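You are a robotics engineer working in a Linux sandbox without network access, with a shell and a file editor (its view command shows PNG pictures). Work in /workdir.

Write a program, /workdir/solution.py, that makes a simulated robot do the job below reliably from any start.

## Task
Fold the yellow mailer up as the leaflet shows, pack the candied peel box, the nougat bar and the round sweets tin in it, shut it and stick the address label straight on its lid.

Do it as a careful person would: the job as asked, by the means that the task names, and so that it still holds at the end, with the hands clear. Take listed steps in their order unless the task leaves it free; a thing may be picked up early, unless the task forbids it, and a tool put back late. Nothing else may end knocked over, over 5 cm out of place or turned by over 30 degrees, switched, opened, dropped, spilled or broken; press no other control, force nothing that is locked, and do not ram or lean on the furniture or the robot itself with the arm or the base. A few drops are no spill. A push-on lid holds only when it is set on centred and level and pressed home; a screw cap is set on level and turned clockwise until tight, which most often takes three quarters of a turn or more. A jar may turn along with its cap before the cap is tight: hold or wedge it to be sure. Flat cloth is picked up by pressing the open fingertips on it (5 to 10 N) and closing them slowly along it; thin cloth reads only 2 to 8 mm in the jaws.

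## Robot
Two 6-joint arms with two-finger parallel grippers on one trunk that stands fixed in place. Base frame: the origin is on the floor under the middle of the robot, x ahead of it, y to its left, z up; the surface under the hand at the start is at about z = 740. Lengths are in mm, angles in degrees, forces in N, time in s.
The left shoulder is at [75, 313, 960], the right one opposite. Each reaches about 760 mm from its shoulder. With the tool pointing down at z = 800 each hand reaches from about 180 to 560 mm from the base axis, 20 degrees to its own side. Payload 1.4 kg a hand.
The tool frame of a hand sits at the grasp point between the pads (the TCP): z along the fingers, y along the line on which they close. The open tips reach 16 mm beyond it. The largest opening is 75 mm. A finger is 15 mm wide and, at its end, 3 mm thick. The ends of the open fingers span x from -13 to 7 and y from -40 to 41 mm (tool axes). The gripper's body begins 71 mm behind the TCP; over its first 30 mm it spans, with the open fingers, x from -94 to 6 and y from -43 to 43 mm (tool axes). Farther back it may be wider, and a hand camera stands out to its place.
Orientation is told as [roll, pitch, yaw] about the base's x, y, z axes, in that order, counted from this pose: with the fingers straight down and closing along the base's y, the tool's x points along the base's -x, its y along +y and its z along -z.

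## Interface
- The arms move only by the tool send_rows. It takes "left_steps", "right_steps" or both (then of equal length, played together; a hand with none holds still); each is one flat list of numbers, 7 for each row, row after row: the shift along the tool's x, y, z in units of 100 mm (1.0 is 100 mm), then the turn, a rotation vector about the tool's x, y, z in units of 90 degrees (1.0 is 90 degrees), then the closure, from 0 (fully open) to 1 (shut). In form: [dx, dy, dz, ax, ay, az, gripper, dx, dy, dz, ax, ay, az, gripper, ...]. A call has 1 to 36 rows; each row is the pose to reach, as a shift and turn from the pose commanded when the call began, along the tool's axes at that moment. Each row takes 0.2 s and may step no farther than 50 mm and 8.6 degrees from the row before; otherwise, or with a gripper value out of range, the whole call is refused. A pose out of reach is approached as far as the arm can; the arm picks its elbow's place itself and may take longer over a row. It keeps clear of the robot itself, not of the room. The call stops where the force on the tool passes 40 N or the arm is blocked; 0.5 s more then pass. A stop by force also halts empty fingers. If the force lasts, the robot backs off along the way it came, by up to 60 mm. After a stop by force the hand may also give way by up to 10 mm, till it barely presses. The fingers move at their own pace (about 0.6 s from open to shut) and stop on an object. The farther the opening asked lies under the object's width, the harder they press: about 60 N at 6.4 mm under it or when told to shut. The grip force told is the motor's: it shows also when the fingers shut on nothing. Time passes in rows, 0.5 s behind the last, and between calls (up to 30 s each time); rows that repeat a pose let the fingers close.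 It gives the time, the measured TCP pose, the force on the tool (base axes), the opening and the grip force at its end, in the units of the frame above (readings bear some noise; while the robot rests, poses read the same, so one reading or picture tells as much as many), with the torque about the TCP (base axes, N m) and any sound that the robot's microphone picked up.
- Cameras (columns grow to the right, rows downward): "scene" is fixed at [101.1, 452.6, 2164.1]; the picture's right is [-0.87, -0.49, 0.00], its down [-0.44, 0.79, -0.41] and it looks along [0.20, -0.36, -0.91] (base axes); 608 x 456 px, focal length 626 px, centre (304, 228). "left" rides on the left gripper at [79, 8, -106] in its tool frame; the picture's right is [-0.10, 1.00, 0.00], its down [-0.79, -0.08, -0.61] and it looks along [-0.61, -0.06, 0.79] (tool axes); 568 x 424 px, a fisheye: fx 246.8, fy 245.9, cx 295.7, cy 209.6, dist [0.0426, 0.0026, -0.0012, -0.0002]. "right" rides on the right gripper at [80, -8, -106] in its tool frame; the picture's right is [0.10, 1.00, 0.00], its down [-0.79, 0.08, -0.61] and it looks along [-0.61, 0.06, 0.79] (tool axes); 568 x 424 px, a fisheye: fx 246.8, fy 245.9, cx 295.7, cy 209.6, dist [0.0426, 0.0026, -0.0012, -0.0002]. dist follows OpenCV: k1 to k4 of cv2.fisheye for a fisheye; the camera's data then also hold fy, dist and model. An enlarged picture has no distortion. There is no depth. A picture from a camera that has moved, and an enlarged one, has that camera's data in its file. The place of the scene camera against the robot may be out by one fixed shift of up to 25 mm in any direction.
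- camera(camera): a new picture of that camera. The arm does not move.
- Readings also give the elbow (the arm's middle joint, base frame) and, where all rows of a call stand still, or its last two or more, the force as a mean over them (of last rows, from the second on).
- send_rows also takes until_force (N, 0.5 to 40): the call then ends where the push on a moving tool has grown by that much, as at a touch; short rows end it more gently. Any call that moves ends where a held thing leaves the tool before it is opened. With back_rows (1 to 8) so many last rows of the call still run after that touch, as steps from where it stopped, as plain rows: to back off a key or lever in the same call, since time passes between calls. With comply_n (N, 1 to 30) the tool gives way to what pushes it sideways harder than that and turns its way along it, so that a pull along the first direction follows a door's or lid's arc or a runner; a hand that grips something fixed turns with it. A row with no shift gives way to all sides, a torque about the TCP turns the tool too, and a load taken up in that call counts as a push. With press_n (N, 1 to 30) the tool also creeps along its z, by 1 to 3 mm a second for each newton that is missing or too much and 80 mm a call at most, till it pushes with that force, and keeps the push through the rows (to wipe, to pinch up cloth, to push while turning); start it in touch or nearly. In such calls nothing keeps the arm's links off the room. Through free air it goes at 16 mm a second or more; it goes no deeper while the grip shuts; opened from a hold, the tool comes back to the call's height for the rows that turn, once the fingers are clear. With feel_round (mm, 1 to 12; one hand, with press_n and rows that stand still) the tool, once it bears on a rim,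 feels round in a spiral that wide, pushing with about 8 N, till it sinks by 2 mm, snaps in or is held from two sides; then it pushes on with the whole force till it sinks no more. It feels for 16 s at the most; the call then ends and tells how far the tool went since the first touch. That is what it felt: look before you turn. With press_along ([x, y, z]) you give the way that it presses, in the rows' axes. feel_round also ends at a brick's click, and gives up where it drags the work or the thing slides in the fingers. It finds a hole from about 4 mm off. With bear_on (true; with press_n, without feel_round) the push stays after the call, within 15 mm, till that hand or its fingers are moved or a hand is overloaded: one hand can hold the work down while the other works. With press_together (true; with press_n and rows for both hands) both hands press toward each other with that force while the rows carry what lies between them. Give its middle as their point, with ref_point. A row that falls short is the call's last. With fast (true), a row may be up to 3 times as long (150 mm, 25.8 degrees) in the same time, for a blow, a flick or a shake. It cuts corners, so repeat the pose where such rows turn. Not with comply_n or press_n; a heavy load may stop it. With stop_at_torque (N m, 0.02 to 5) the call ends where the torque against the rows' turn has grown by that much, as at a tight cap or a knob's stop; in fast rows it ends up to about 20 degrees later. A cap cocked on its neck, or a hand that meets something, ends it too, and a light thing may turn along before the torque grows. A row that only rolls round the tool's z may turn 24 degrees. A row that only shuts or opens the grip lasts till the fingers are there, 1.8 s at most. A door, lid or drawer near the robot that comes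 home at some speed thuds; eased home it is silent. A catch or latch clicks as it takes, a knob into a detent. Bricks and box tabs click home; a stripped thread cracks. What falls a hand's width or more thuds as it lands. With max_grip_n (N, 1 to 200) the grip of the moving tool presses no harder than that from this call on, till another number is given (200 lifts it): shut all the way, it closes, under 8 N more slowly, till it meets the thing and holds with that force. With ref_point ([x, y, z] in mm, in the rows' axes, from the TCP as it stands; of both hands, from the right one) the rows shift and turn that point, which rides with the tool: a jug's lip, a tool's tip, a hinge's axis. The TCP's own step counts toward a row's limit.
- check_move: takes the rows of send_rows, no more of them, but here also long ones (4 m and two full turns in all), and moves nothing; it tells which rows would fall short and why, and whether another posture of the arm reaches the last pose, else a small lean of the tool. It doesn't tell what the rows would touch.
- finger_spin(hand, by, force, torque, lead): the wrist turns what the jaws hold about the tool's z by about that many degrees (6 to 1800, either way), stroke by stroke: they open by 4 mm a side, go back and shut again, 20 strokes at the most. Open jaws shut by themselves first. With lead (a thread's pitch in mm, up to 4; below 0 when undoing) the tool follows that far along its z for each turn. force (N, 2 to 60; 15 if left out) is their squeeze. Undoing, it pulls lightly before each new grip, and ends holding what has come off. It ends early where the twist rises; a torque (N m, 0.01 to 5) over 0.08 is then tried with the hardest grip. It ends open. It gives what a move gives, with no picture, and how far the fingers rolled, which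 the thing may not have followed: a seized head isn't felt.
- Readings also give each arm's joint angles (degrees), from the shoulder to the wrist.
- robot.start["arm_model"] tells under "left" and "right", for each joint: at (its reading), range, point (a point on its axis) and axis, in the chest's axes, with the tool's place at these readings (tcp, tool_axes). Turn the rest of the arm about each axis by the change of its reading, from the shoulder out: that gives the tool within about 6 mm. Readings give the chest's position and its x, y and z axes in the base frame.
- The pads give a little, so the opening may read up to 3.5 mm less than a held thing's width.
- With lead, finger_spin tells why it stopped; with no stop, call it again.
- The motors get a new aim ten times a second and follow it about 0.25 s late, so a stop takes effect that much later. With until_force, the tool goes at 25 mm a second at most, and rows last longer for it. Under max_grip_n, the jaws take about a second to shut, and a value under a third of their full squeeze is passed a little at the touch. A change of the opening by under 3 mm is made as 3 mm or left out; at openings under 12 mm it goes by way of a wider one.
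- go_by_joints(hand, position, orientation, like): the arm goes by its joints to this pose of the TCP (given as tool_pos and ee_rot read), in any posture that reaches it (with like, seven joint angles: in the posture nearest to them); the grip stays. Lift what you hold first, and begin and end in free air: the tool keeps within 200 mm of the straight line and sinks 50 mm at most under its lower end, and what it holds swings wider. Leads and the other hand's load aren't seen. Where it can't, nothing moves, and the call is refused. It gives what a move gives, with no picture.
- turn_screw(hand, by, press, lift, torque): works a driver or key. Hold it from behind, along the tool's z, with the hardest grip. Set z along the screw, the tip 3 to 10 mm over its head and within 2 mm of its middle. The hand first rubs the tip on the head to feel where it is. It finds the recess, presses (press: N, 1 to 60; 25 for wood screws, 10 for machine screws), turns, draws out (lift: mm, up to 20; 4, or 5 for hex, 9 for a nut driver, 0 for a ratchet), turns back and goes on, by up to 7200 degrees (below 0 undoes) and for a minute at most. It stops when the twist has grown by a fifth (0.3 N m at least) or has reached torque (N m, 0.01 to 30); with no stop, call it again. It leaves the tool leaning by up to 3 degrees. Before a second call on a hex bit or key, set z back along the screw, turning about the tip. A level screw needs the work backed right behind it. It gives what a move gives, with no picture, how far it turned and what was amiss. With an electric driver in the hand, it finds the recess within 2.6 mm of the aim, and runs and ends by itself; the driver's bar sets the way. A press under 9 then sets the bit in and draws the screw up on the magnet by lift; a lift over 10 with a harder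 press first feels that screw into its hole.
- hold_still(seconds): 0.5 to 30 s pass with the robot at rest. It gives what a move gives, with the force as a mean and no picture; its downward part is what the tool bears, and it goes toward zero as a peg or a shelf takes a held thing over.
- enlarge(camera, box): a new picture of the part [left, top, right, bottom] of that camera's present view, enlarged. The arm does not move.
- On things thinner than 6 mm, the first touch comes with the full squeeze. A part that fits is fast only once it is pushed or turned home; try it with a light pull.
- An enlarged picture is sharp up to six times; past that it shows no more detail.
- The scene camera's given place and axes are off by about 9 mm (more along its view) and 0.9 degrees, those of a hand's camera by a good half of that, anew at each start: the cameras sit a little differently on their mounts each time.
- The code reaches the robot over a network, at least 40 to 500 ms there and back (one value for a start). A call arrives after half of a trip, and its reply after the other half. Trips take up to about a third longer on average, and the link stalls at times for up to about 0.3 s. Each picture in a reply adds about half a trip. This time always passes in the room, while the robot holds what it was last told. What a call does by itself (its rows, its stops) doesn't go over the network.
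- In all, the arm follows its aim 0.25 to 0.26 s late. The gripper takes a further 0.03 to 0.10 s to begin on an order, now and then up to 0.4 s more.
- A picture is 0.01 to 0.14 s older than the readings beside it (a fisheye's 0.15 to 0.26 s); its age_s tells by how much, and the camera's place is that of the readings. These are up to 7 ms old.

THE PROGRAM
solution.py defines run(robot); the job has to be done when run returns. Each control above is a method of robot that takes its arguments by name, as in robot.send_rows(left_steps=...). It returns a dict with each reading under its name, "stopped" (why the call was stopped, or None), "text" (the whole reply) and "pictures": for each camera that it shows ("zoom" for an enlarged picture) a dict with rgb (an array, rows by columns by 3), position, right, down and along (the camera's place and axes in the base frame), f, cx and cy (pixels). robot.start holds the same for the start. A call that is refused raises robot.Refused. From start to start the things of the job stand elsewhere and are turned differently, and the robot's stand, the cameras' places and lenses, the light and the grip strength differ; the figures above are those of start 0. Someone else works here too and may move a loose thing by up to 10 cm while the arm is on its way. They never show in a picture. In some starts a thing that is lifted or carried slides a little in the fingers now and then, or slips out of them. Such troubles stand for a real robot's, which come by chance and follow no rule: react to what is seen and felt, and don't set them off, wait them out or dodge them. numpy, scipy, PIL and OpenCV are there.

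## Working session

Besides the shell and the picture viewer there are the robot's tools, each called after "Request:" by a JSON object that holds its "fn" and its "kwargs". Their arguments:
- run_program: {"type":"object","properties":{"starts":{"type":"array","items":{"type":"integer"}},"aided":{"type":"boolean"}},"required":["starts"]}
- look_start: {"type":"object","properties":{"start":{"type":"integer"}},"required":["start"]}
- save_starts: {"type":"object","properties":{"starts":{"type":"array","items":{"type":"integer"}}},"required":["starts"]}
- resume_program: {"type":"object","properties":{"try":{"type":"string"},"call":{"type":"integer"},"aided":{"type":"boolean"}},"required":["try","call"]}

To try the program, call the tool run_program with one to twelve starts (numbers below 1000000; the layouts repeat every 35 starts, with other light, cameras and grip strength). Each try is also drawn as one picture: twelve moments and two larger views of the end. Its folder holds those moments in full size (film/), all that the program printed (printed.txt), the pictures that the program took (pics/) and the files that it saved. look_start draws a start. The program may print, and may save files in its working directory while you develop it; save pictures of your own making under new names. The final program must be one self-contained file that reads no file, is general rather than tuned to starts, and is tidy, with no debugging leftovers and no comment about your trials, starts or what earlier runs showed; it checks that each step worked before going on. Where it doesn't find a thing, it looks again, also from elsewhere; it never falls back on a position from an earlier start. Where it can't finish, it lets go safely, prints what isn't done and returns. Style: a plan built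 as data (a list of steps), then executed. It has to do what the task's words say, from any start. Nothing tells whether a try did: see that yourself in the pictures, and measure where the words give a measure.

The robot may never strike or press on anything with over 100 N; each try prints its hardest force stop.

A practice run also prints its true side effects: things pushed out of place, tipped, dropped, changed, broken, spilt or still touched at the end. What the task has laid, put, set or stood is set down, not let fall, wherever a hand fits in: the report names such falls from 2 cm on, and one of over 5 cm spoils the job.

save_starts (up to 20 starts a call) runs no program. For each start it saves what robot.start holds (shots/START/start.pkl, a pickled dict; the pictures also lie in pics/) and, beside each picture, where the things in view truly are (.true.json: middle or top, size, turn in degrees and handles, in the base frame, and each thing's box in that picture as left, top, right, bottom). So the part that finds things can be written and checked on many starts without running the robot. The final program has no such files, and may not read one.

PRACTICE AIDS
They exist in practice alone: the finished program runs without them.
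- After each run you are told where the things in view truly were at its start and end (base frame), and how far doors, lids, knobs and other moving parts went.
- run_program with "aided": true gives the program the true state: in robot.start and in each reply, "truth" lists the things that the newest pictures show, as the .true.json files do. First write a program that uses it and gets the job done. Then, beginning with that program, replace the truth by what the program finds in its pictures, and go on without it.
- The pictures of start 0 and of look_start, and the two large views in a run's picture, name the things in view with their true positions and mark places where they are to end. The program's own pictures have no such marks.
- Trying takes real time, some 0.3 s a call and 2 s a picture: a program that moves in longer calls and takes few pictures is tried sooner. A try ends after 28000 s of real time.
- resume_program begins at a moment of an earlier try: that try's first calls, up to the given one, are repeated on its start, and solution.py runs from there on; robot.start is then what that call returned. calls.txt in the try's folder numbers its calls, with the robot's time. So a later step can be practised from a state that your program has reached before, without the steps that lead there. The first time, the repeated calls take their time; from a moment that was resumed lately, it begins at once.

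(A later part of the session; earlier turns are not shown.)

```bash
cd /workdir; ls; wc -l dev/*.py; cat solution.py; cat dev/ctl.py
```

```text
dev
dev_ctx10_backup
dev_ctx11_backup
dev_ctx12_backup
dev_ctx13_backup
dev_ctx9_backup
ears.py
final.py
lg.sh
lk.sh
ll.sh
pics
runs
shots
solution.py
start0
    25 dev/base.py
    41 dev/build.py
   391 dev/ctl.py
    50 dev/dry.py
    41 dev/dryall.py
    13 dev/drysol.py
     8 dev/ed.py
    31 dev/fake.py
   356 dev/fold.py
    41 dev/geo.py
   143 dev/goods.py
   121 dev/harness.py
    87 dev/kin.py
   157 dev/label.py
   187 dev/lid.py
   195 dev/mailer.py
    14 dev/offl.py
    77 dev/plan.py
    14 dev/show.py
     9 dev/stats.py
   248 dev/steps.py
   122 dev/things.py
   155 dev/vis.py
  2526 total
import sys; sys.path.insert(0,'/workdir/dev')
from steps import *
from harness import execute
def run(robot):
    execute(robot,Rig,PLAN)
from vis import *
import re
from harness import note_miss, log
from collections import namedtuple
from contextlib import suppress

HANDS = ('left', 'right')
STIFFNESS = np.radians([80, 80, 80, 10, 10, 10.])      # N m a degree
FRICTION = np.array([0.3, 1.0, 0.65, 0.75, 0.6, 0.55])    # degrees by which each joint trails its order


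OPEN = 75.
Way = namedtuple('Way', 'pose force gap', defaults=((0, 0, 0), None))     # where to be, how to push there, the jaws' opening


class Trouble(Exception):
    """A step that can't be carried on."""


def gravity(hand, q):
    """Torque (N m) that the arm's own weight puts on each joint."""
    P, A, T = arm_frames(hand, q)
    masses = [(1.4, (P[1] + P[2]) / 2, 1), (1.0, (P[2] + P[3]) / 2, 2), (0.4, (P[3] + P[4]) / 2, 3), (0.35, P[4], 4),
              (0.65, apply(T, [-35, 0, -95]), 5)]
    return np.array([sum(9.81e-3 * m * ((c - P[j])[0] * A[j, 1] - (c - P[j])[1] * A[j, 0]) for m, c, k in masses if k >= j)
                     for j in range(6)])


def between(A, B, t):
    d = untwist(inv(A) @ B)
    return A @ twist(d * t)


def distance(A, B):
    d = untwist(inv(A) @ B)
    return np.linalg.norm(d[:3]), np.linalg.norm(d[3:])


TIP = np.array([0, 0, 16.])
BULK = np.array([(87, 0, -117, 26), (-44, 0, -166, 55), (-44, 0, -110, 32), *[(x, y, -64, 10) for x in (-90, 0) for y in (-55, 55)]])   # balls round a hand
DECK = np.array([(40, 0, 872), (120, 410, 22)])       # its middle and half its size


def hand_balls(gap):
    """Balls that stand for a hand with this opening, all but its fingertips."""
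    edges = [(x, side * (gap + thick) / 2, z, thick / 2) for side in (-1, 1)
             for x, z, thick in ((2, -12, 8), (-31, -12, 8), (-1, -32, 15), (-52, -34, 15), (-5, -52, 25), (-45, -56, 25), (-85, -58, 25))]
    return np.vstack([BULK, edges])


def clearance(T, gap, frame, low, high):
    """How far a hand at this pose keeps from a block with these corners in that frame."""
    balls = hand_balls(gap)
    at = apply(inv(frame) @ T, balls[:, :3])
    return float(np.min(np.linalg.norm(np.maximum(np.maximum(low - at, at - high), 0), axis=1) - balls[:, 3]))


class Arm:
    """One arm: what it reads, where its tool truly is, and what it was last told."""

    def __init__(self, hand, reply):
        self.hand = hand
        self.offset, self.flex, self.play = np.zeros(6), np.array([0, .1, .1, .8, .8, 0]), 0.25
        self.mount = np.eye(4)
        self.heading = np.zeros(6)
        self.slack, self.q = 0., None
        self.read(reply)
        self.force, self.gap, self.point = np.zeros(3), OPEN, TIP
        self.restart()

    def read(self, reply):
        self.reading = rigid(rpy2R(reply[self.hand + '_ee_rot']), reply[self.hand + '_tool_pos'])
        self.width = reply[self.hand + '_grip_width']
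        q = np.delete(reply[self.hand + '_joint angles'], 2)
        fine = arm_joints(self.hand, self.reading)
        q = fine if fine is not None and np.abs(fine - q).max() < 0.3 else q
        if self.q is not None:
            self.slack = float(np.clip(self.slack + (q[0] - self.q[0]) / 0.25, -1, 1))
        self.q = q

    def restart(self):
        """After a call that was cut short, the motors aim at where the arm stands."""
        self.force, self.heading = np.zeros(3), np.zeros(6)
        self.told, self.goal = self.reading.copy(), self.pose
        self.ordered = self.aimed = self.q.copy()

    def error(self, q, slack):
        """True joint angles less the read ones, in free air."""
        return self.offset + self.flex * gravity(self.hand, q) - np.eye(6)[0] * self.play * slack

    def torque(self, q, force):
        """What each joint has to give (N m) for this push of the tool."""
        P, A, T = arm_frames(self.hand, q)
        return np.sum(np.cross(apply(T, self.point) - P, force) * A, 1) * 1e-3

    @property
    def softness(self):
        """How far the tool gives to a push, in mm a newton."""
        levers = np.array([self.torque(self.q, way) for way in np.eye(3)])
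        return np.radians(levers * (1 / STIFFNESS + self.flex)) @ levers.T * 1e3

    @property
    def lag(self):
        return apply(self.goal, self.point) - apply(self.pose, self.point)

    @property
    def pose(self):
        return arm_frames(self.hand, self.q + self.error(self.q, self.slack) - self.flex * self.torque(self.q, self.force))[2]

    @property
    def tip(self):
        return apply(self.pose, TIP)

    def margin(self, T):
        """What is left at a true pose to the nearest joint limit (degrees) or to the robot's deck (mm)."""
        q = arm_joints(self.hand, T)
        if q is None:
            return -99.
        parts = np.vstack([apply(T, BULK[:, :3]), arm_frames(self.hand, q)[0][3]])
        deck = np.linalg.norm(np.maximum(np.abs(parts - DECK[0]) - DECK[1], 0), axis=1) - np.r_[BULK[:, 3], 45]
        q = q - self.offset
        return float(min(*(np.minimum(q - LIMITS[:, 0], LIMITS[:, 1] - q) - [0, 0, 16, 0, 0, 0]), *deck))

    def orders(self, ways):
        """Poses to tell the motors, so that the tool passes these true poses and pushes with these forces."""
        out, at, heading, slack = [], self.aimed if np.linalg.norm(self.force) > 5 else self.q, self.heading, self.slack
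        for T, force, _ in ways:
            true = arm_joints(self.hand, T)
            if true is None:
                raise Trouble(f'the {self.hand} arm is too short for its path')
            q = true - self.error(true, slack)
            if abs(q[0] - at[0]) > 0.3:
                slack = np.sign(q[0] - at[0])
                q = true - self.error(true, slack)
            torque = self.torque(true, force)
            q = q + self.flex * torque
            moved = np.abs(q - at) > 0.12
            heading = np.where(moved, np.sign(q - at), heading)
            at = np.where(moved, q, at)
            order = np.clip(q + heading * FRICTION + torque / STIFFNESS, LIMITS[:, 0] + 4, LIMITS[:, 1] - 4)
            out.append(arm_frames(self.hand, order)[2])
        self.heading, self.aimed, self.ordered = heading, q, order
        return out


class Rig:
    """Both arms and the cameras."""

    def __init__(self, robot):
        self.robot, self.reply = robot, robot.start
        self.arm = {h: Arm(h, robot.start) for h in HANDS}
        self.scene = View(robot.start['pictures']['scene'])
        self.clicks, self.why = 0, ''
        self.mailer = self.split = None                             # what is known of the mailer, and of its colour
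        self.box = None                                             # the frame in which the hands work: mostly the mailer's
        self.left = self.right = self.near = self.far = None        # the room for folding

    def take(self, reply):
        self.reply = reply
        self.clicks += sum(line.count('click') for line in reply['text'].splitlines() if line.startswith('heard'))
        for arm in self.arm.values():
            arm.read(reply)

    def wait(self, seconds):
        self.take(self.robot.hold_still(seconds=seconds))

    def move(self, speed=150., settle=0, options=None, again=3, **paths):
        """Take the tools through waypoints (one, or a list): each a true pose, or a Way."""
        dense = {}
        for h, path in paths.items():
            arm = self.arm[h]
            ways = [Way(arm.goal, arm.force, arm.gap)]
            for way in path if isinstance(path, list) else [path]:
                way = way if isinstance(way, Way) else Way(way)
                ways.append(way._replace(force=np.array(way.force, float), gap=ways[-1].gap if way.gap is None else way.gap))
            if ways[1].gap > arm.width > arm.gap:
                ways[0] = ways[0]._replace(gap=arm.width)
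            costs = [max(d / speed, a / min(speed / 3, 32), np.linalg.norm(p.force - q.force) / 20, abs(p.gap - q.gap) / 100) / 0.2
                     for p, q in zip(ways, ways[1:]) for d, a in [distance(p.pose, q.pose)]]
            dense[h] = (ways, np.r_[0, np.cumsum(np.maximum(costs, 1e-6))])
        count = max(int(np.ceil(marks[-1] - 1e-3)) for _, marks in dense.values()) or 1
        rows = {}
        for h, (ways, marks) in dense.items():
            rows[h] = []
            for t in np.interp(np.linspace(0, marks[-1], count + 1)[1:], marks, np.arange(len(ways))):
                k = min(int(t), len(ways) - 2)
                p, q, t = ways[k], ways[k + 1], t - k
                gap = p.gap + t * (q.gap - p.gap)
                rows[h].append(Way(between(p.pose, q.pose, t), p.force + t * (q.force - p.force), q.gap if gap < 12 else gap))
        rest = self.play(rows, settle, options or {})
        if rest and again > 0:
            blocked = 'passed its limit' in self.why
            self.move(min(speed, 100) / 2 if blocked else speed, settle, options, again - (3 if blocked else 1), **rest)
        elif rest:
            raise Trouble('a hand met something in its way')

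    def play(self, rows, settle, options):
        """Send the rows; where a stop on force cuts them short, tell which are left."""
        told = {h: self.arm[h].orders(ways) for h, ways in rows.items()}
        last, steps = {h: self.arm[h].told for h in rows}, []
        for k in range(len(next(iter(rows.values())))):
            n = max(int(max(d / 48, a / 8.3)) + 1 for d, a in (distance(last[h], told[h][k]) for h in rows))
            steps += [{h: (between(last[h], told[h][k], (i + 1) / n), rows[h][k].gap, k) for h in rows} for i in range(n)]
            last = {h: told[h][k] for h in rows}
        steps += [steps[-1]] * settle
        for h, ways in rows.items():
            self.arm[h].goal, self.arm[h].force, self.arm[h].gap = ways[-1]
        while steps:
            part = steps[:36]
            self.take(self.robot.send_rows(**options, **{
                h + '_steps': [float(x) for step in part for x in (*untwist(inv(self.arm[h].told) @ step[h][0]) / [100, 100, 100, 90, 90, 90],
                                                                   np.clip(1 - step[h][1] / OPEN, 0, 1))] for h in rows}))
            short = [h for h in HANDS if self.reply['stopped'] or f'{h} hand out of reach' in self.reply['text']]
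            miss = re.search(r'out of reach.*?row (\d+).*?short by ([\d.]+) mm', self.reply['text'])
            if miss and float(miss[2]) < 15 and not self.reply['stopped']:
                part, short = part[:int(miss[1])], []
            steps = steps[len(part):]
            for h in rows:
                self.arm[h].told = part[-1][h][0]
            holding = {h: Way(a.goal, a.force) for h, a in self.arm.items() if h in short and h not in rows and a.force.any()}
            for h in short:
                self.arm[h].restart()
            why = self.reply['stopped'] or ''
            row = re.search(r'row (\d+).*(passed its limit|left the tool)', why)
            if holding:
                self.move(30, again=0, **holding)
            self.why = why
            if short:
                return row and {h: rows[h][part[max(int(row[1]) - 2, 0)][h][2]:] for h in rows}

    def trim(self, hand, gain=1.):
        """In free air and at rest: learn what the motors were truly told from where the arm has got to."""
        arm = self.arm[hand]
        arm.told = arm_frames(hand, arm.ordered + gain * (arm.q - arm.aimed))[2]

    def reach(self, speed=150., within=1.5, options=None, **paths):
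        """Move through free air, and correct till the fingertips are there."""
        self.move(speed, 2, options, **paths)
        paths = {h: self.arm[h].goal for h in paths}
        for _ in range(3):
            misses = {h: np.linalg.norm(self.arm[h].tip - apply(T, TIP)) for h, T in paths.items()}
            note_miss(self, misses)
            if max(misses.values()) > max(within, 25):
                raise Trouble('a hand met something in its way')
            for h in paths:
                self.trim(h)
            paths = {h: T for h, T in paths.items() if misses[h] > within or distance(self.arm[h].pose, T)[1] > max(within, 1.5)}
            if not paths:
                return
            self.move(speed, 1, **paths)

    def route(self, hand, *poses):
        """Poses on the way through these ones, with the joints turning evenly between them."""
        joints = [arm_joints(hand, T) for T in (self.arm[hand].goal, *poses)]
        if any(q is None for q in joints):
            raise Trouble(f'the {hand} arm is too short for its path')
        return [arm_frames(hand, a + (b - a) * t)[2] for a, b in zip(joints, joints[1:]) for t in np.linspace(0, 1, 9)[1:]]

    def look(self, camera, box=None):
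        """A new picture, with the camera where it truly is."""
        if box is None:
            view = View(self.robot.camera(camera=camera)['pictures'][camera])
        else:
            view = View(self.robot.enlarge(camera=camera, box=[int(x) for x in box])['pictures']['zoom'])
        if camera == 'scene':
            view.pose = self.scene.pose.copy()
        else:
            arm = self.arm[camera]
            view.pose = arm.pose @ arm.told_mount @ arm.mount
        return view

    def zoom(self, points, margin=10):
        """The scene camera's picture of the part where these points lie."""
        px = self.scene.project(points)
        height, width = self.scene.rgb.shape[:2]
        low, high = np.clip(px.min(0) - margin, 0, [width - 40, height - 40]), np.clip(px.max(0) + margin, 40, [width, height])
        return self.look('scene', [*low, *high])


def tool_pose(tip, along, straight):
    """Tool pose with the fingertips' middle at `tip`, the fingers `along`, and their straight edge (the camera's side) toward `straight`."""
    z = np.asarray(along, float) / np.linalg.norm(along)
    x = np.asarray(straight, float) - z * (np.asarray(straight, float) @ z)
    x /= np.linalg.norm(x)
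    return rigid(np.array([x, np.cross(z, x), z]).T, np.asarray(tip, float) - 16 * z)


def park_pose(hand):
    return tool_pose([230, -470 * SIDE[hand], 960], [0, 0, -1], [-1, 0, 0])


def survey_poses(arm, blank):
    """Poses from which a hand's camera sees the flat blank, with the joints well spread."""
    s, poses = SIDE[arm.hand], []
    out = blank[:3, 3] - [60, -300 * s, TABLE]
    out /= np.linalg.norm(out)
    across = np.cross([0, 0, s], out)
    for ahead, aside, height, lean, tilt, spin in [(-70, -60, 150, 0, 0, -40), (-110, 10, 90, 35, -20, -10), (-20, -70, 80, 25, 30, 50),
                                                   (20, 0, 110, 10, 0, 0), (40, 60, 90, 40, 15, 30), (-40, 80, 100, 15, -25, -45),
                                                   (-60, 20, 70, 50, 20, -20), (-30, -30, 130, 0, -10, 80)]:
        R = rot(out, -s * tilt) @ rot(np.cross(out, [0, 0, 1]), lean) @ rot([0, 0, s], spin)
        T = tool_pose(blank[:3, 3] + ahead * out + aside * across + [0, 0, height], R @ [0, 0, -1], R @ -out)
        if arm.margin(T) > 8:
            poses.append(T)
    return poses


def calibrate(rig, blank, sights, tips):
    """Fit both arms' errors, the hand cameras' mounts and the blank's pose to what the cameras saw."""
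    loads = [gravity(h, q) for h, q, _, _ in sights]
    usual = np.r_[np.zeros(6), [.1, .1, .8, .8], .25, np.zeros(6)]
    spread = np.r_[np.full(6, 2.), [.08, .15, .6, .6], .1, [4, 4, 10, .7, .7, .7]]

    def unpack(x):
        for h, part in zip(HANDS, x[3:].reshape(2, -1)):
            arm, p = rig.arm[h], usual + spread * part
            arm.offset, arm.flex, arm.play, arm.mount = p[:6], np.r_[0, p[6:10], 0], p[10], twist(p[11:])
        return blank @ twist([x[0] * 20, x[1] * 20, 0, 0, 0, x[2] * 1.5])

    def misfits(x):
        T, out = unpack(x), []
        for (h, q, slack, camera), load in zip(sights, loads):
            arm = rig.arm[h]
            model = arm_frames(h, q + arm.offset + arm.flex * load - np.eye(6)[0] * arm.play * slack)[2]
            out.append(untwist(inv(model) @ T @ camera @ inv(arm.told_mount @ arm.mount)))
        return np.array(out)

    def errors(x):
        out = [np.ravel(misfits(x) / [1.2, 1.2, 1.2, .3, .3, .3]), x]
        for h, view, points, px in tips:
            arm = rig.arm[h]
            out.append(np.ravel(view.project(points, arm.told_mount @ arm.mount) - px) / 1.)
        return np.concatenate(out)

    x = least_squares(errors, np.zeros(3 + 2 * len(usual)), loss='soft_l1', f_scale=2., max_nfev=12).x
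    return unpack(x), np.linalg.norm(misfits(x)[:, :3], axis=1)


def survey(rig):
    """Find the flat blank, and use it as a target to calibrate the arms and the cameras; tells whether it lay still and was seen well."""
    rig.reach(220, 30, **{h: park_pose(h) for h in HANDS})
    view = rig.look('scene')
    blank, score = find_blank(view)
    rig.scene.pose = fit_camera(view, blank, (8, 4, 2))[0]
    view = rig.zoom(apply(blank, BLANK))
    rig.scene.pose, _, met = fit_camera(view, blank, (6, 3, 2))
    sights, tips = [], []
    for h in HANDS:
        arm, closeups = rig.arm[h], []
        for T in survey_poses(arm, blank):
            rig.move(220, 4, **{h: T})
            raw = View(rig.robot.camera(camera=h)['pictures'][h])
            arm.told_mount = inv(arm.reading) @ raw.told
            pose, misfit, seen = fit_camera(raw, blank, (40, 25, 12, 6, 3, 2))
            if seen.sum() > 70 and np.median(np.abs(misfit)) < 0.7:
                sights.append((h, arm.q.copy(), arm.slack, inv(blank) @ pose))
            if len(closeups) < 3:
                closeups.append(View(rig.robot.enlarge(camera=h, box=[206, 130, 386, 260])['pictures']['zoom']))
        close = closeups[0]
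        close.pose, close.bright = arm.told_mount, np.max([c.bright for c in closeups], 0)
        found = fingertips(close, np.eye(4), arm.width)
        if found:
            tips.append((h, close, *found))
        rig.trim(h)
        rig.move(220, **{h: [between(arm.goal, park_pose(h), 0.4) + rigid(np.zeros((3, 3)), [0, 0, 40]) - np.diag([0, 0, 0, 1]), park_pose(h)]})
    view = rig.zoom(apply(blank, BLANK))
    pose, _, still = fit_camera(view, blank, (6, 3, 2))
    shift = np.abs(view.project(apply(blank, BLANK), pose) - view.project(apply(blank, BLANK))).max()
    log('survey', score, met.sum(), still.sum(), shift, len(sights))
    if shift > 3 or still.sum() < 0.7 * met.sum() or min(sum(s[0] == h for s in sights) for h in HANDS) < 3:
        return False
    placed, misfit = calibrate(rig, blank, sights, tips)
    rig.scene.pose = placed @ inv(blank) @ rig.scene.pose
    for arm in rig.arm.values():
        arm.goal = arm.pose
    rig.box = placed
    rig.debug = dict(sights=sights, tips=[(h, a, b) for h, _, a, b in tips], misfit=misfit)
    return True


def hand_pose(tip, straight, u=0., v=0., point=TIP):
    """Tool pose with its `point` at `tip` and its body leaning by these angles toward +u and +v."""
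    T = tool_pose(tip, [-np.tan(np.radians(u)), -np.tan(np.radians(v)), -1], straight)
    return T @ rigid(p=TIP - np.asarray(point))


def aim(tip, side, lean, azimuth=0., roll=0., point=TIP):
    """Tool pose with its `point` at `tip`, leaning toward that side (1: +u) and from there by `azimuth` toward +v; its camera is toward
    the robot, and `roll` turns the camera up."""
    R = rot([0, 0, side], azimuth) @ rot([0, side, 0], lean) @ rot([0, 0, -side], roll)
    return tool_pose(tip, R @ [0, 0, -1], R @ [0, -1, 0]) @ rigid(p=TIP - np.asarray(point))
```

```bash
cd /workdir; cat dev/steps.py dev/goods.py
```

```text
from label import *

NAME = {1: 'r', -1: 'l'}


def calibrate_arms(rig):
    if not survey(rig):
        return False
    log('misfit', rig.debug['misfit'], len(rig.debug['tips']))
    rig.mailer = Mailer(rig.box)
    rig.split = colour_split(rig.zoom(apply(rig.box, BLANK), 14), rig.mailer)
    return True


def measure_room(rig):
    """The room for folding lies between the board and the label's feeder, and from the table's edge as far as the flat mailer reaches now."""
    board, label = find(rig, BOARD, -1), find(rig, LABEL, 1)
    park(rig, 1, -1)
    rig.left = apply(board, np.c_[BOARD.patches[1][1], np.zeros(4)])[:, 1].min()
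    rig.right = apply(label, [(u, v, 0) for u in FEEDER[:, 0] for v in FEEDER[:, 1]])[:, 1].max()
    rig.near, rig.far = table_edge(rig.look('scene'), rig.box), apply(rig.box, BLANK)[:, 0].max()
    log('room', *np.round([rig.left, rig.right, rig.near, rig.far]))
    return rig.left - rig.right > 400


def place_blank(rig, left, right, nearest):
    """Have the flat mailer lie square, with this much room to the left and right of its middle."""
    x, low, high = max(min(rig.far - 301, 344), nearest, rig.near + 80), rig.right + right, rig.left - left
    y = within(within(-10, rig.right + 305, rig.left - 280), low + 10, high - 10)
    for slack in (0, 2, 6, 10, 14):
        state = see(rig)
        if (-7 - slack / 2 < state['x'] - x < 16 + slack and low - slack < state['y'] < high + slack and abs(state['y'] - y) < 40
                and abs(state['yaw'] + 90) < 5 + slack / 4):
            return
        slide_blank(rig, flat_pose(x, y, -90))
    raise Trouble('the flat mailer does not slide to its place')


def raise_flap(rig, name, room, *how):
    place_blank(rig, *room)
    held = peel(rig, *how)
    if name == 'B':
        see(rig, B=(12, 8), base=(8, 9))
        return held
    return see(rig, **{name: (15, 16)})[name] > 6 and held


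def raise_back_wall(rig):
    side, azimuth = choose_back_wall_hand(rig)
    hold_flap(rig, -side)
    rig.mailer.state['base'] = 0
    see(rig, B=(10, 11))
    fold_back_wall(rig, side, azimuth)
    leave(rig, -side)
    park(rig, 1, -1)
    return see(rig, B=(75, 30), lid=(0, 10))['B'] > 70


def make_room(rig):
    push_away(rig, 400)
    park(rig, 1, -1)
    return see(rig, B=(None, 6), lid=(None, 4))['x'] > 385


def raise_front_wall(rig):
    side = 1 if rig.box[1, 3] > 30 else -1
    hold_flap(rig, -side)
    fold_front_wall(rig, side, max(rig.mailer.state['F'] - 2, 8))
    leave(rig, -side)
    park(rig, 1, -1)
    if see(rig, F=(60, 30), B=(None, 10))['F'] < 66:
        return False
    rig.mailer.state['F'] = 82
    return True


def pin_base(rig):
    hold_base(rig, 1)
    if np.linalg.norm(rig.arm['right'].lag) < 25:
        return True
    let_go_base(rig, 1)
    see(rig)
    return False


def turn_ear_in(rig, side, end, wall, lean):
    """`lean` is the angle that the ear's wall is left at, and how far off that may be."""
    ear = NAME[side] + wall.lower() + 'e'
    fold_ear(rig, side, end)
    park(rig, side)
    state = see(rig, **{wall: lean, ear: (70, 30)})
    return ear_is_in(rig.zoom(around(apply(rig.box, [side * 90, 0, 0]), 95, TABLE + 60)), state, ear)


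def straighten_walls(rig):
    set_upright(rig, -1)
    return see(rig, F=(84, 2), B=(80, 10))['B'] > 71


def lock_first_side(rig):
    roll_side(rig, -1)
    if not lock_wall(rig, -1):
        raise Trouble('the tabs of a side wall did not click into the base')
    rig.mailer.state.update(lO=90, lT=90, lI=90, lfe=90, lbe=90, F=87, B=87)
    let_go_base(rig, 1)
    see(rig, B=(87, 3))
    drag(rig, -1, flat_pose(400, max(rig.right + 330, 10), -90))
    press_wall(rig, -1, 22, rows=3, lean=4)
    see(rig, B=(87, 3))
    return True


def lock_second_side(rig):
    roll_side(rig, 1)
    if not lock_wall(rig, 1):
        raise Trouble('the tabs of a side wall did not click into the base')
    rig.mailer.state.update(rO=90, rT=90, rI=90, rfe=90, rbe=90, F=90, B=90)
    let_go_wall(rig, 1)
    drag(rig, -1, flat_pose(392, 15, -90))
    let_go_wall(rig, -1)
    see(rig, B=(90, 2), lid=(0, 5), lW=(0, 15), rW=(0, 15))
    return True


def take_hold(rig, side, hold, release):
    hold(rig, side)
    if has_card(rig, side):
        return True
    release(rig, side)
    see(rig, lid=(0, 8))
    return False


def turn_flap_in(rig, side, fold, flap, angle):
    fold(rig, side)
    park(rig, side)
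    if sticks_out(rig, flap, angle):
        return False
    rig.mailer.state[flap] = angle
    return True


def give_up_hold(rig, side, release):
    release(rig, side)
    if see(rig, lid=(0, 10), tuck=(72, 8), lW=(None, 15), rW=(None, 15))['x'] < rig.near + 40:
        raise Trouble("the mailer has come too near to the table's edge")
    return True


def close_lid(rig):
    state = rig.mailer.state
    hold_wall_top(rig, 1)
    if state['lid'] < 25:
        tip_lid(rig, -1)
    held = np.linalg.norm(rig.arm['right'].lag) < 25
    if held:
        shut_lid(rig, -1)
        state.update(tuck=90, lW=90, rW=90)
    go(rig, 1, [wall_top_pose(1, 77), moved(wall_top_pose(1, 110), 40)])
    park(rig, 1, -1)
    return (see_lid(rig, 72, 15) if held else see(rig, lid=(32, 4))['lid']) > 60


def latch_lid(rig):
    if rig.mailer.state['lid'] < 87:
        press_lid_home(rig, -1)
        park(rig, -1)
        see_lid(rig, 85, 5)
    return rig.mailer.state['lid'] > 83


PLAN = [
    ('calibrate the arms on the flat mailer', calibrate_arms),
    ('find room for folding', measure_room),
    ('lift the left side flap', raise_flap, 'lI', (256, 246, 330), [-1], (168.5, 0), (1, 0), (0, -1), 8, 15, 2, 45),
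    ('lift the right side flap', raise_flap, 'rI', (218, 281, 330), [1], (168.5, 0), (1, 0), (0, -1), 8, 15, 2, 45),
    ('lift the front wall', raise_flap, 'F', (230, 246, 344), [1, -1], (45, -56), (0, -1), (1, 0), 11, 18, 4, 55),
    ('lift the back wall', raise_flap, 'B', (260, 250, 322), [1, -1], (108, 52), (0, 1), (1, 0), 15, 23, 2, 55),
    ('fold the back wall up', raise_back_wall),
    ('make room at the front wall', make_room),
    ('fold the front wall up', raise_front_wall),
    ('hold the base down', pin_base),
    ('fold the left front ear in', turn_ear_in, -1, -1, 'F', (70, 2)),
    ('fold the left back ear in', turn_ear_in, -1, 1, 'B', (65, 18)),
    ('set the walls upright', straighten_walls),
    ('roll and lock the left side wall', lock_first_side),
    ('fold the right front ear in', turn_ear_in, 1, -1, 'F', (87, 1)),
    ('fold the right back ear in', turn_ear_in, 1, 1, 'B', (87, 3)),
    ('roll and lock the right side wall', lock_second_side),
    ('pack the round sweets tin', pack, SWEETS_TIN),
    ('pack the candied peel box', pack, PEEL_BOX),
    ('pack the nougat bar', pack, NOUGAT_BAR),
    ('hold the lid upright', take_hold, -1, hold_lid, let_go_lid),
    ('fold the tuck flap in', turn_flap_in, 1, fold_tuck, 'tuck', 72),
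    ("fold the lid's right wing in", turn_flap_in, 1, fold_wing, 'rW', 88),
    ('hold the front wall', take_hold, 1, hold_front, let_go_front),
    ('let go of the lid', give_up_hold, -1, let_go_lid),
    ("fold the lid's left wing in", turn_flap_in, -1, fold_wing, 'lW', 88),
    ('let go of the front wall', give_up_hold, 1, let_go_front),
    ('tuck the lid in', close_lid),
    ('press the lid home', latch_lid),
    ('lay the address label on the lid', stick_label),
    ('press the label down', press_label),
]


def let_go(rig):
    """Ease off, set down what a hand carries, open the jaws and draw the hands clear."""
    for side, hand in HAND.items():
        arm = rig.arm[hand]
        with suppress(Trouble, rig.robot.Refused):
            rig.move(40, 1, **{hand: arm.pose})
            if arm.gap == 0 and arm.width > 25:
                rig.move(25, 0, {'until_force': 12}, **{hand: raised(arm.goal, TABLE + 7 - arm.tip[2])})
            rig.move(40, 3, **{hand: Way(arm.goal, gap=min(arm.width + 12, OPEN))})
            rig.move(70, **{hand: raised(arm.goal, max(TABLE + 120 - arm.tip[2], 10))})
        with suppress(Trouble, rig.robot.Refused):
            park(rig, side)


def carry_out(rig, step, args, tries=4):
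    """Try a step till it tells that it worked. After trouble, only a step that begins with both hands free can be begun anew."""
    free = all(distance(arm.goal, park_pose(hand))[0] < 20 for hand, arm in rig.arm.items())
    for left in reversed(range(tries)):
        try:
            if step(rig, *args):
                return
            log('FAILED', step.__name__)
        except (Trouble, rig.robot.Refused):
            log('FAILED', __import__('traceback').format_exc())
            if not (free and left):
                raise
            let_go(rig)
            if rig.mailer:
                see(rig)
    raise Trouble(f'it did not work in {tries} tries')


def run(robot):
    rig = Rig(robot)
    for done, (what, step, *args) in enumerate(PLAN):
        try:
            carry_out(rig, step, args)
        except (Trouble, robot.Refused) as why:
            let_go(rig)
            print(f'Could not {what}: {why}.', 'Not done:', '; '.join(what for what, *_ in PLAN[done:]))
            return
    print('The mailer is folded, packed, shut and labelled.')
from lid import *
from things import *

LIKE = 0.58        # the likeness from which on a thing counts as seen


def swung(hand, angle, reach=0., lean=0.):
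    """The parking pose, turned outward round the shoulder."""
    shoulder = np.array([60, -300 * SIDE[hand], 0])
    T = hand_pose(apply(park_pose(hand), TIP) + [reach, 0, 20] - shoulder, [-1, 0, 0], -lean)
    return rigid(rot(UP, -SIDE[hand] * angle), shoulder) @ T


def around(middle, half, z):
    return [(middle[0] + a * half, middle[1] + b * half, z) for a in (-1, 1) for b in (-1, 1)]


def look_closely(rig, thing, pose):
    return fit_thing(rig.zoom(around(pose[:2, 3], max(np.abs(thing.patches[0][1]).max(), 75) + 15, pose[2, 3])), thing, pose)


def find(rig, thing, side):
    """The pose of a thing's top on this side of the table. Where it isn't seen, the arm there moves out of the way, and at last looks itself."""
    hand, middle = HAND[side], (430, -350 * side)
    for camera, pose in [('scene', swung(hand, 35)), ('scene', swung(hand, -65)), (hand, swung(hand, -30, 70, 15)), (hand, swung(hand, 10, 70, 15))]:
        rig.move(250, 3, **{hand: rig.route(hand, pose)})
        view = rig.zoom(around(middle, 260, TABLE), 0) if camera == 'scene' else rig.look(hand)
        pose, likeness = fit_thing(view, thing, spot(view, thing, middle, 350))
        if camera == 'scene' and likeness > LIKE - 0.15:
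            pose, likeness = look_closely(rig, thing, pose)
        note_thing(rig, f'find {camera}', thing, pose, likeness)
        if likeness > LIKE:
            return pose
    raise Trouble(f'the {thing.name} is not to be seen')


# How a thing is packed: its width in the jaws, the turns at which they fit on it, how far from its middle they take it, and where
# its foot goes in the mailer.
Good = namedtuple('Good', 'thing width turns ahead place')
SWEETS_TIN = Good(TIN, 53, range(0, 360, 15), 0, flat_pose(35, -5, -90, CARD + 3) @ rigid(rot([1, 0, 0], 8)))
PEEL_BOX = Good(PEEL, 50, (0, 180), 7, flat_pose(-28, 2, -90, CARD) @ rigid(rot([1, 0, 0], -2)))
NOUGAT_BAR = Good(NOUGAT, 34, (0, 180), 0, flat_pose(3, -6, 180, CARD + 17) @ rigid(rot([1, 0, 0], -5)))


def holding_pose(good, z=0.):
    """The hand on a thing that is `z` above where it stands; it leans so that its fingers go into the mailer."""
    return hand_pose([good.ahead, 0, 6.5 + z], [1, 0, 0], 28)


def beside_mailer(good):
    """Where the hand passes on its way to and from the open mailer, clear of the lid's wing."""
    T = good.place @ holding_pose(good)
    return moved(T, *(np.array([-215, -20, 115]) - apply(T, TIP)))


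def in_mailer(rig, pose):
    return bool(np.all(np.abs(apply(inv(rig.mailer.pose), pose[:3, 3])[:2]) < [66, 42]))


def holds(rig, good):
    return abs(rig.arm['left'].width - good.width + 1) < 5


def hover_look(rig, thing, pose):
    """Where the left hand's camera sees a thing that is near this pose; None if it isn't there."""
    rig.wait(0.5)
    view, yaw = rig.look('left'), int(untwist(pose)[5])
    pose, likeness = fit_thing(view, thing, spot(view, thing, pose[:2, 3], 90, range(yaw - 12, yaw + 13, 6)), 6)
    note_thing(rig, 'hover', thing, pose, likeness)
    return pose if likeness > LIKE - 0.08 else None


def pick_up(rig, good, pose):
    """Look at a thing from above, feel for what it stands on, and lift it; tells whether the jaws have it."""
    arm, thing, gap = rig.arm['left'], good.thing, min(good.width + 22, OPEN)
    foot = lambda turn: pose @ flat_pose(0, 0, turn, -thing.depth)

    def spare(turn):
        poses = [foot(turn) @ holding_pose(good, z) for z in (0, 100)]
        free = min(min(arm.margin(T), clearance(T, gap, rig.mailer.pose, (-140, -56, 0), (140, 60, 245))) for T in poses)
        return min(free, 22) - 4 * foot(turn)[0, 0]
    turn = max(good.turns, key=spare)
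    rig.box, arm.point = foot(turn), TIP
    fly(rig, -1, holding_pose(good, 60), gap, 40, 3)
    pose = hover_look(rig, thing, pose)
    if pose is not None:
        rig.box = foot(turn)
        rig.reach(70, 1.5, left=[rig.box @ holding_pose(good, z) for z in (40, 24)])
        again = hover_look(rig, thing, pose)
        pose = pose if again is not None and np.linalg.norm((again - pose)[:2, 3]) < 9 else None
    if pose is not None:
        go(rig, -1, [Way(holding_pose(good, -4), -3 * UP)], 30, 3)
        height = apply(inv(rig.box), arm.tip)[2] - 3
        note(rig, 'down', ['left'])
        if height < 13:
            rig.box = raised(rig.box, height)
            go(rig, -1, [holding_pose(good)], 30, 2)
            go(rig, -1, [Way(holding_pose(good), gap=0)], 30, 6, max_grip_n=5)
            note(rig, 'shut', ['left'])
            if not holds(rig, good):
                go(rig, -1, [Way(holding_pose(good), gap=OPEN)], 30, 3)
    go(rig, -1, [holding_pose(good, 30), holding_pose(good, 100)], 80)
    return arm.gap == 0 and holds(rig, good)


def put_in(rig, good):
    """Carry a thing over the mailer's wall, set it down inside and let go."""
    arm = rig.arm['left']
    at = lambda z, v=0.: moved(good.place @ holding_pose(good), 0, v, z)
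    high = 98 - good.place[2, 3]
    rig.box = rig.mailer.pose
    rig.move(160, left=rig.route('left', rig.box @ beside_mailer(good)))
    if holds(rig, good):
        see(rig)
        rig.reach(110, 1.5, left=[rig.box @ T for T in (at(high + 8, -12), at(high - 8, -3))])
        note(rig, 'over', ['left'])
        if holds(rig, good):
            go(rig, -1, [at(14)], 55, 1)
            go(rig, -1, [Way(at(-1), -2 * UP)], 25, 3)
            note(rig, 'set', ['left'])
            sunk = np.clip((inv(rig.box) @ arm.pose - at(0))[2, 3], -4, 20)
            go(rig, -1, [at(sunk)], 25)
            go(rig, -1, [Way(at(sunk), gap=good.width + 7)], 25, 4)
            note(rig, 'open', ['left'])
            go(rig, -1, [at(30 + sunk)], 35)
        go(rig, -1, [at(high - 8, -3), at(high + 8, -12), beside_mailer(good)], 110)
    go(rig, -1, [Way(beside_mailer(good), gap=OPEN)])


def pack(rig, good):
    pose = find(rig, good.thing, -1)
    if in_mailer(rig, pose):
        return True
    if not pick_up(rig, good, pose):
        return False
    put_in(rig, good)
    park(rig, -1)
    see(rig)
    thing = lying_on(good.thing, CARD_COLOUR)
    view = rig.zoom(around(rig.box[:2, 3], 100, TABLE + 20))
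    pose, likeness = fit_thing(view, thing, spot(view, thing._replace(top=good.place[2, 3] + thing.depth), rig.box[:2, 3], 100))
    note_thing(rig, 'packed', thing, pose, likeness)
    return likeness > LIKE - 0.15 and in_mailer(rig, pose)
```

```bash
cd /workdir; cat dev/label.py
```

```text
from goods import *

FEEDER = np.array([(-60, -16, -75), (60, 102, -1)])       # its corners, from the label
LABEL_PLACE = flat_pose(20, 2.7, 0, 75.7)                 # on the shut mailer
Grip = namedtuple('Grip', 'side turn camera taking laying')    # how the jaws lie on the label, and their pitch for taking and laying it


def label_way(grip, pitch, v, z, gap=0):
    """The jaws astride the label's near end, with the tip of the lower finger's pad at this place."""
    R = rot([1, 0, 0], -pitch) @ rot([0, 0, 1], grip.turn)
    return Way(tool_pose([0, v, z] + R @ [0, 0, gap / 2], R @ [0, 1, 0], R @ [grip.camera, 0, 0]), gap=gap)


def taking_ways(grip, pitch):
    """Look, get the lower pad under the overhanging end, bend the end up till it lies on the pad, shut, lift."""
    c, s = polar(pitch, 1)
    wide = max(30, (10 * s + 7) / c)
    at = lambda bent, off: (-20 - polar(bent, 20)[0] + 10 * c + off * s, polar(bent, 20)[1] - 10 * s + off * c)
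    under = at(0, -6)
    return [label_way(grip, pitch, *place) for place in [
        (-56, 14, wide), (-48, under[1], wide), (*under, wide), (*at(0, 1), wide), (*at(pitch / 3, 1), wide), (*at(pitch * 2 / 3, 1), wide * 2 / 3),
        (*at(pitch, 0), 14), at(pitch, 0), (-20, 35), (-20, 90)]]


def laying_ways(grip, pitch, free=70.):
    """Hover, touch the far end down and sink, leaving the label a little slack; then open and draw the fingers out."""
    reach, rise = polar(pitch, free)
    sinking = [(40 - free + short * (free - reach) + slack, height * rise)
               for height, short, slack in ((1, 1, -1), (0.85, 0.69, -1), (0.69, 0.47, 0), (0.42, 0.28, 1.5))]
    v, z = sinking[-1]
    return [label_way(grip, pitch, *at) for at in [(39 - reach, rise + 16), *sinking, (v, z - 2, 14), (v - 20, z, 14), (v - 26, z + 14, 14)]]


def choose_grip(rig, label, yaws):
    """The flattest and straightest way for a hand both to take the label and to lay it, and by which of `yaws` to turn the mailer for that."""
    def flattest(grip, ways, pitches, frame, block):
        def cost(pitch):
            poses = [(frame @ way.pose, way.gap) for way in ways(grip, pitch)]
            spare = min(min(rig.arm[HAND[grip.side]].margin(T) - 11, clearance(T, gap, frame, *block) - 4) for T, gap in poses[:2] + poses[-3:])
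            return max(pitch, 36 + pitch / 4) + 8 * max(-spare, 0)
        return min((cost(pitch), pitch) for pitch in pitches)
    choices = []
    for grip in (Grip(side, turn, camera, 0, 0) for side, camera in ((1, 1), (1, -1), (-1, -1)) for turn in range(-60, 61, 15)):
        taking = flattest(grip, taking_ways, range(24, 73, 6), label, FEEDER)
        for yaw in yaws if taking[0] < 250 else ():
            place = rig.mailer.pose @ flat_pose(0, yaw * 0.7, yaw, 0) @ LABEL_PLACE
            laying = flattest(grip, laying_ways, range(30, 67, 6), place, ((-110, -58, -76), (70, 54, 0)))
            choices.append((taking[0] + laying[0] + grip.turn ** 2 / 100 + 15 * bool(yaw) + yaw / 10,
                            grip._replace(taking=taking[1], laying=laying[1]), yaw))
    if not choices:
        raise Trouble('no hand reaches the label')
    return min(choices)


def turn_mailer(rig, target):
    slide(rig, [between(rig.box, target, t) for t in (0.5, 1)], lambda side, off, z: aim([side * (92 + 1.5 * off), 0, 35 + 0.7 * z], side, 35, -10 - 10 * side),
          lambda side: np.array([-side * 4., 0, 0]))


def take_label(rig, grip, label):
    """Tells whether the label was where it had been seen."""
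    arm, ways = rig.arm[HAND[grip.side]], taking_ways(grip, grip.taking)
    rig.box, arm.point = label, TIP
    fly(rig, grip.side, ways[0].pose, ways[0].gap, 60, 2)
    rig.wait(0.5)
    view = rig.look(arm.hand)
    rig.box, share = fit_outline(view, whiteness(view, label[:3, 3]), label, LABEL.patches[1][1], [8, 8, 5, 0, 0, 3], (12, 6, 3, 2))
    note_thing(rig, f'hand {untwist(inv(label) @ rig.box)}', LABEL, rig.box, share)
    if share < 0.45:
        leave(rig, grip.side, 60, 0)
        return False
    rig.reach(40, 1, **{arm.hand: rig.box @ ways[1].pose})
    go(rig, grip.side, ways[2:3], 20, 2); note(rig, 'under', [arm.hand])
    go(rig, grip.side, ways[3:7], 20, 2); note(rig, 'bent', [arm.hand])
    go(rig, grip.side, ways[7:8], 20, 6, max_grip_n=20); note(rig, 'shut', [arm.hand])
    go(rig, grip.side, ways[8:], 35); note(rig, 'lifted', [arm.hand])
    return True


def label_in_hand(rig, grip):
    """How the far end of the label that hangs over its place is shifted and turned from where it should be; None if it isn't there."""
    end = rigid(p=[0, 37, 13])
    hanging = rig.box @ end @ rigid(rot([1, 0, 0], -grip.laying - 3)) @ rigid(p=[0, -40, 0])
    view = rig.zoom(around(hanging[:2, 3], 70, hanging[2, 3]))
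    pose, share = fit_outline(view, whiteness(view, hanging[:3, 3]), hanging, LABEL.patches[1][1], [6, 6, 2, 4, 1.5, 8], (14, 7, 3, 2))
    seen = inv(rig.box) @ pose @ rigid(p=[0, 40, 0])
    off = flat_pose(*seen[:2, 3], np.degrees(np.arctan2(seen[1, 0], seen[0, 0])), end[2, 3]) @ inv(end)
    note_thing(rig, f'hanging {untwist(off)}', LABEL, pose, share)
    return off if share > 0.4 else None


def lay_label(rig, grip, feeder):
    """Tells whether there was a label to lay."""
    side, ways = grip.side, laying_ways(grip, grip.laying)
    at, beside = lambda z: presser_pose(-side, 0, 22, z), presser_pose(-side, -side * 110, 45, 50)
    rig.box = rig.mailer.pose @ LABEL_PLACE
    rig.arm[HAND[-side]].point = TIP
    fly(rig, side, ways[0].pose, 0, 28, 1)
    off = label_in_hand(rig, grip)
    if off is not None:
        ways = [way._replace(pose=inv(off) @ way.pose) for way in ways]
        rig.reach(40, 1, **{HAND[side]: rig.box @ ways[0].pose})
    elif look_closely(rig, LABEL, feeder)[1] > LIKE + 0.15:
        leave(rig, side, 40, 0)
        park(rig, side)
        return False
    go(rig, side, ways[1:5], 25, 3); note(rig, 'laid', [HAND[side]])
    fly(rig, -side, at(14), 0, 4, 2, 25, [beside])
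    go(rig, -side, [at(0), Way(at(0), -6 * UP)], 30, 3); note(rig, 'held')
    go(rig, side, ways[5:6], 25, 3)
    go(rig, side, ways[6:], 25, 2); note(rig, 'off', [HAND[side]])
    go(rig, -side, [at(0), at(15), beside], 80)
    park(rig, -side)
    go(rig, side, [raised(ways[0].pose, 15)], 80)
    park(rig, side)
    return True


def stick_label(rig):
    label = find(rig, LABEL, 1)
    park(rig, 1)
    see_lid(rig, 90, 3)
    cost, grip, yaw = choose_grip(rig, label, (0, 15, 28))
    log('grip', cost, grip, yaw)
    if yaw:
        turn_mailer(rig, rig.box @ flat_pose(0, yaw * 0.7, yaw, 0))
        see_lid(rig, 90, 3)
        cost, grip, yaw = choose_grip(rig, label, (0,))
        log('grip', cost, grip, yaw)
    return take_label(rig, grip, label) and lay_label(rig, grip, label)


def label_on_lid(rig):
    if see_lid(rig, 90, 3) < 83:
        raise Trouble('the lid has come open')
    place, thing = rig.box @ LABEL_PLACE, lying_on(LABEL, CARD_COLOUR)
    view = rig.zoom(around(rig.box[:2, 3], 115, place[2, 3]))
    label, likeness = fit_thing(view, thing, spot(view, thing, rig.box[:2, 3], 115))
    note_thing(rig, f'stuck {untwist(inv(place) @ label)}', LABEL, label, likeness)
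    if likeness < LIKE:
        raise Trouble('the label is not to be seen on the lid')
    return label


def press_label(rig):
    rig.box = label_on_lid(rig)
    at = lambda v, z: presser_pose(-1, 0, v, z)
    fly(rig, -1, at(30, 14), 0, 40, 2)
    for v in (30, 10, -10, -30):
        go(rig, -1, [at(v, 14)], 50, 1)
        go(rig, -1, [at(v, 0), Way(at(v, 0), -6 * UP)], 30, 4); note(rig, f'press {v}', ['left'])
        go(rig, -1, [at(v, 0), at(v, 14)], 50)
    leave(rig, -1, 50, 60)
    park(rig, -1)
    if abs(untwist(inv(label_on_lid(rig)) @ rig.box)[5]) > 10:
        raise Trouble('the label is not straight')
    return True
```

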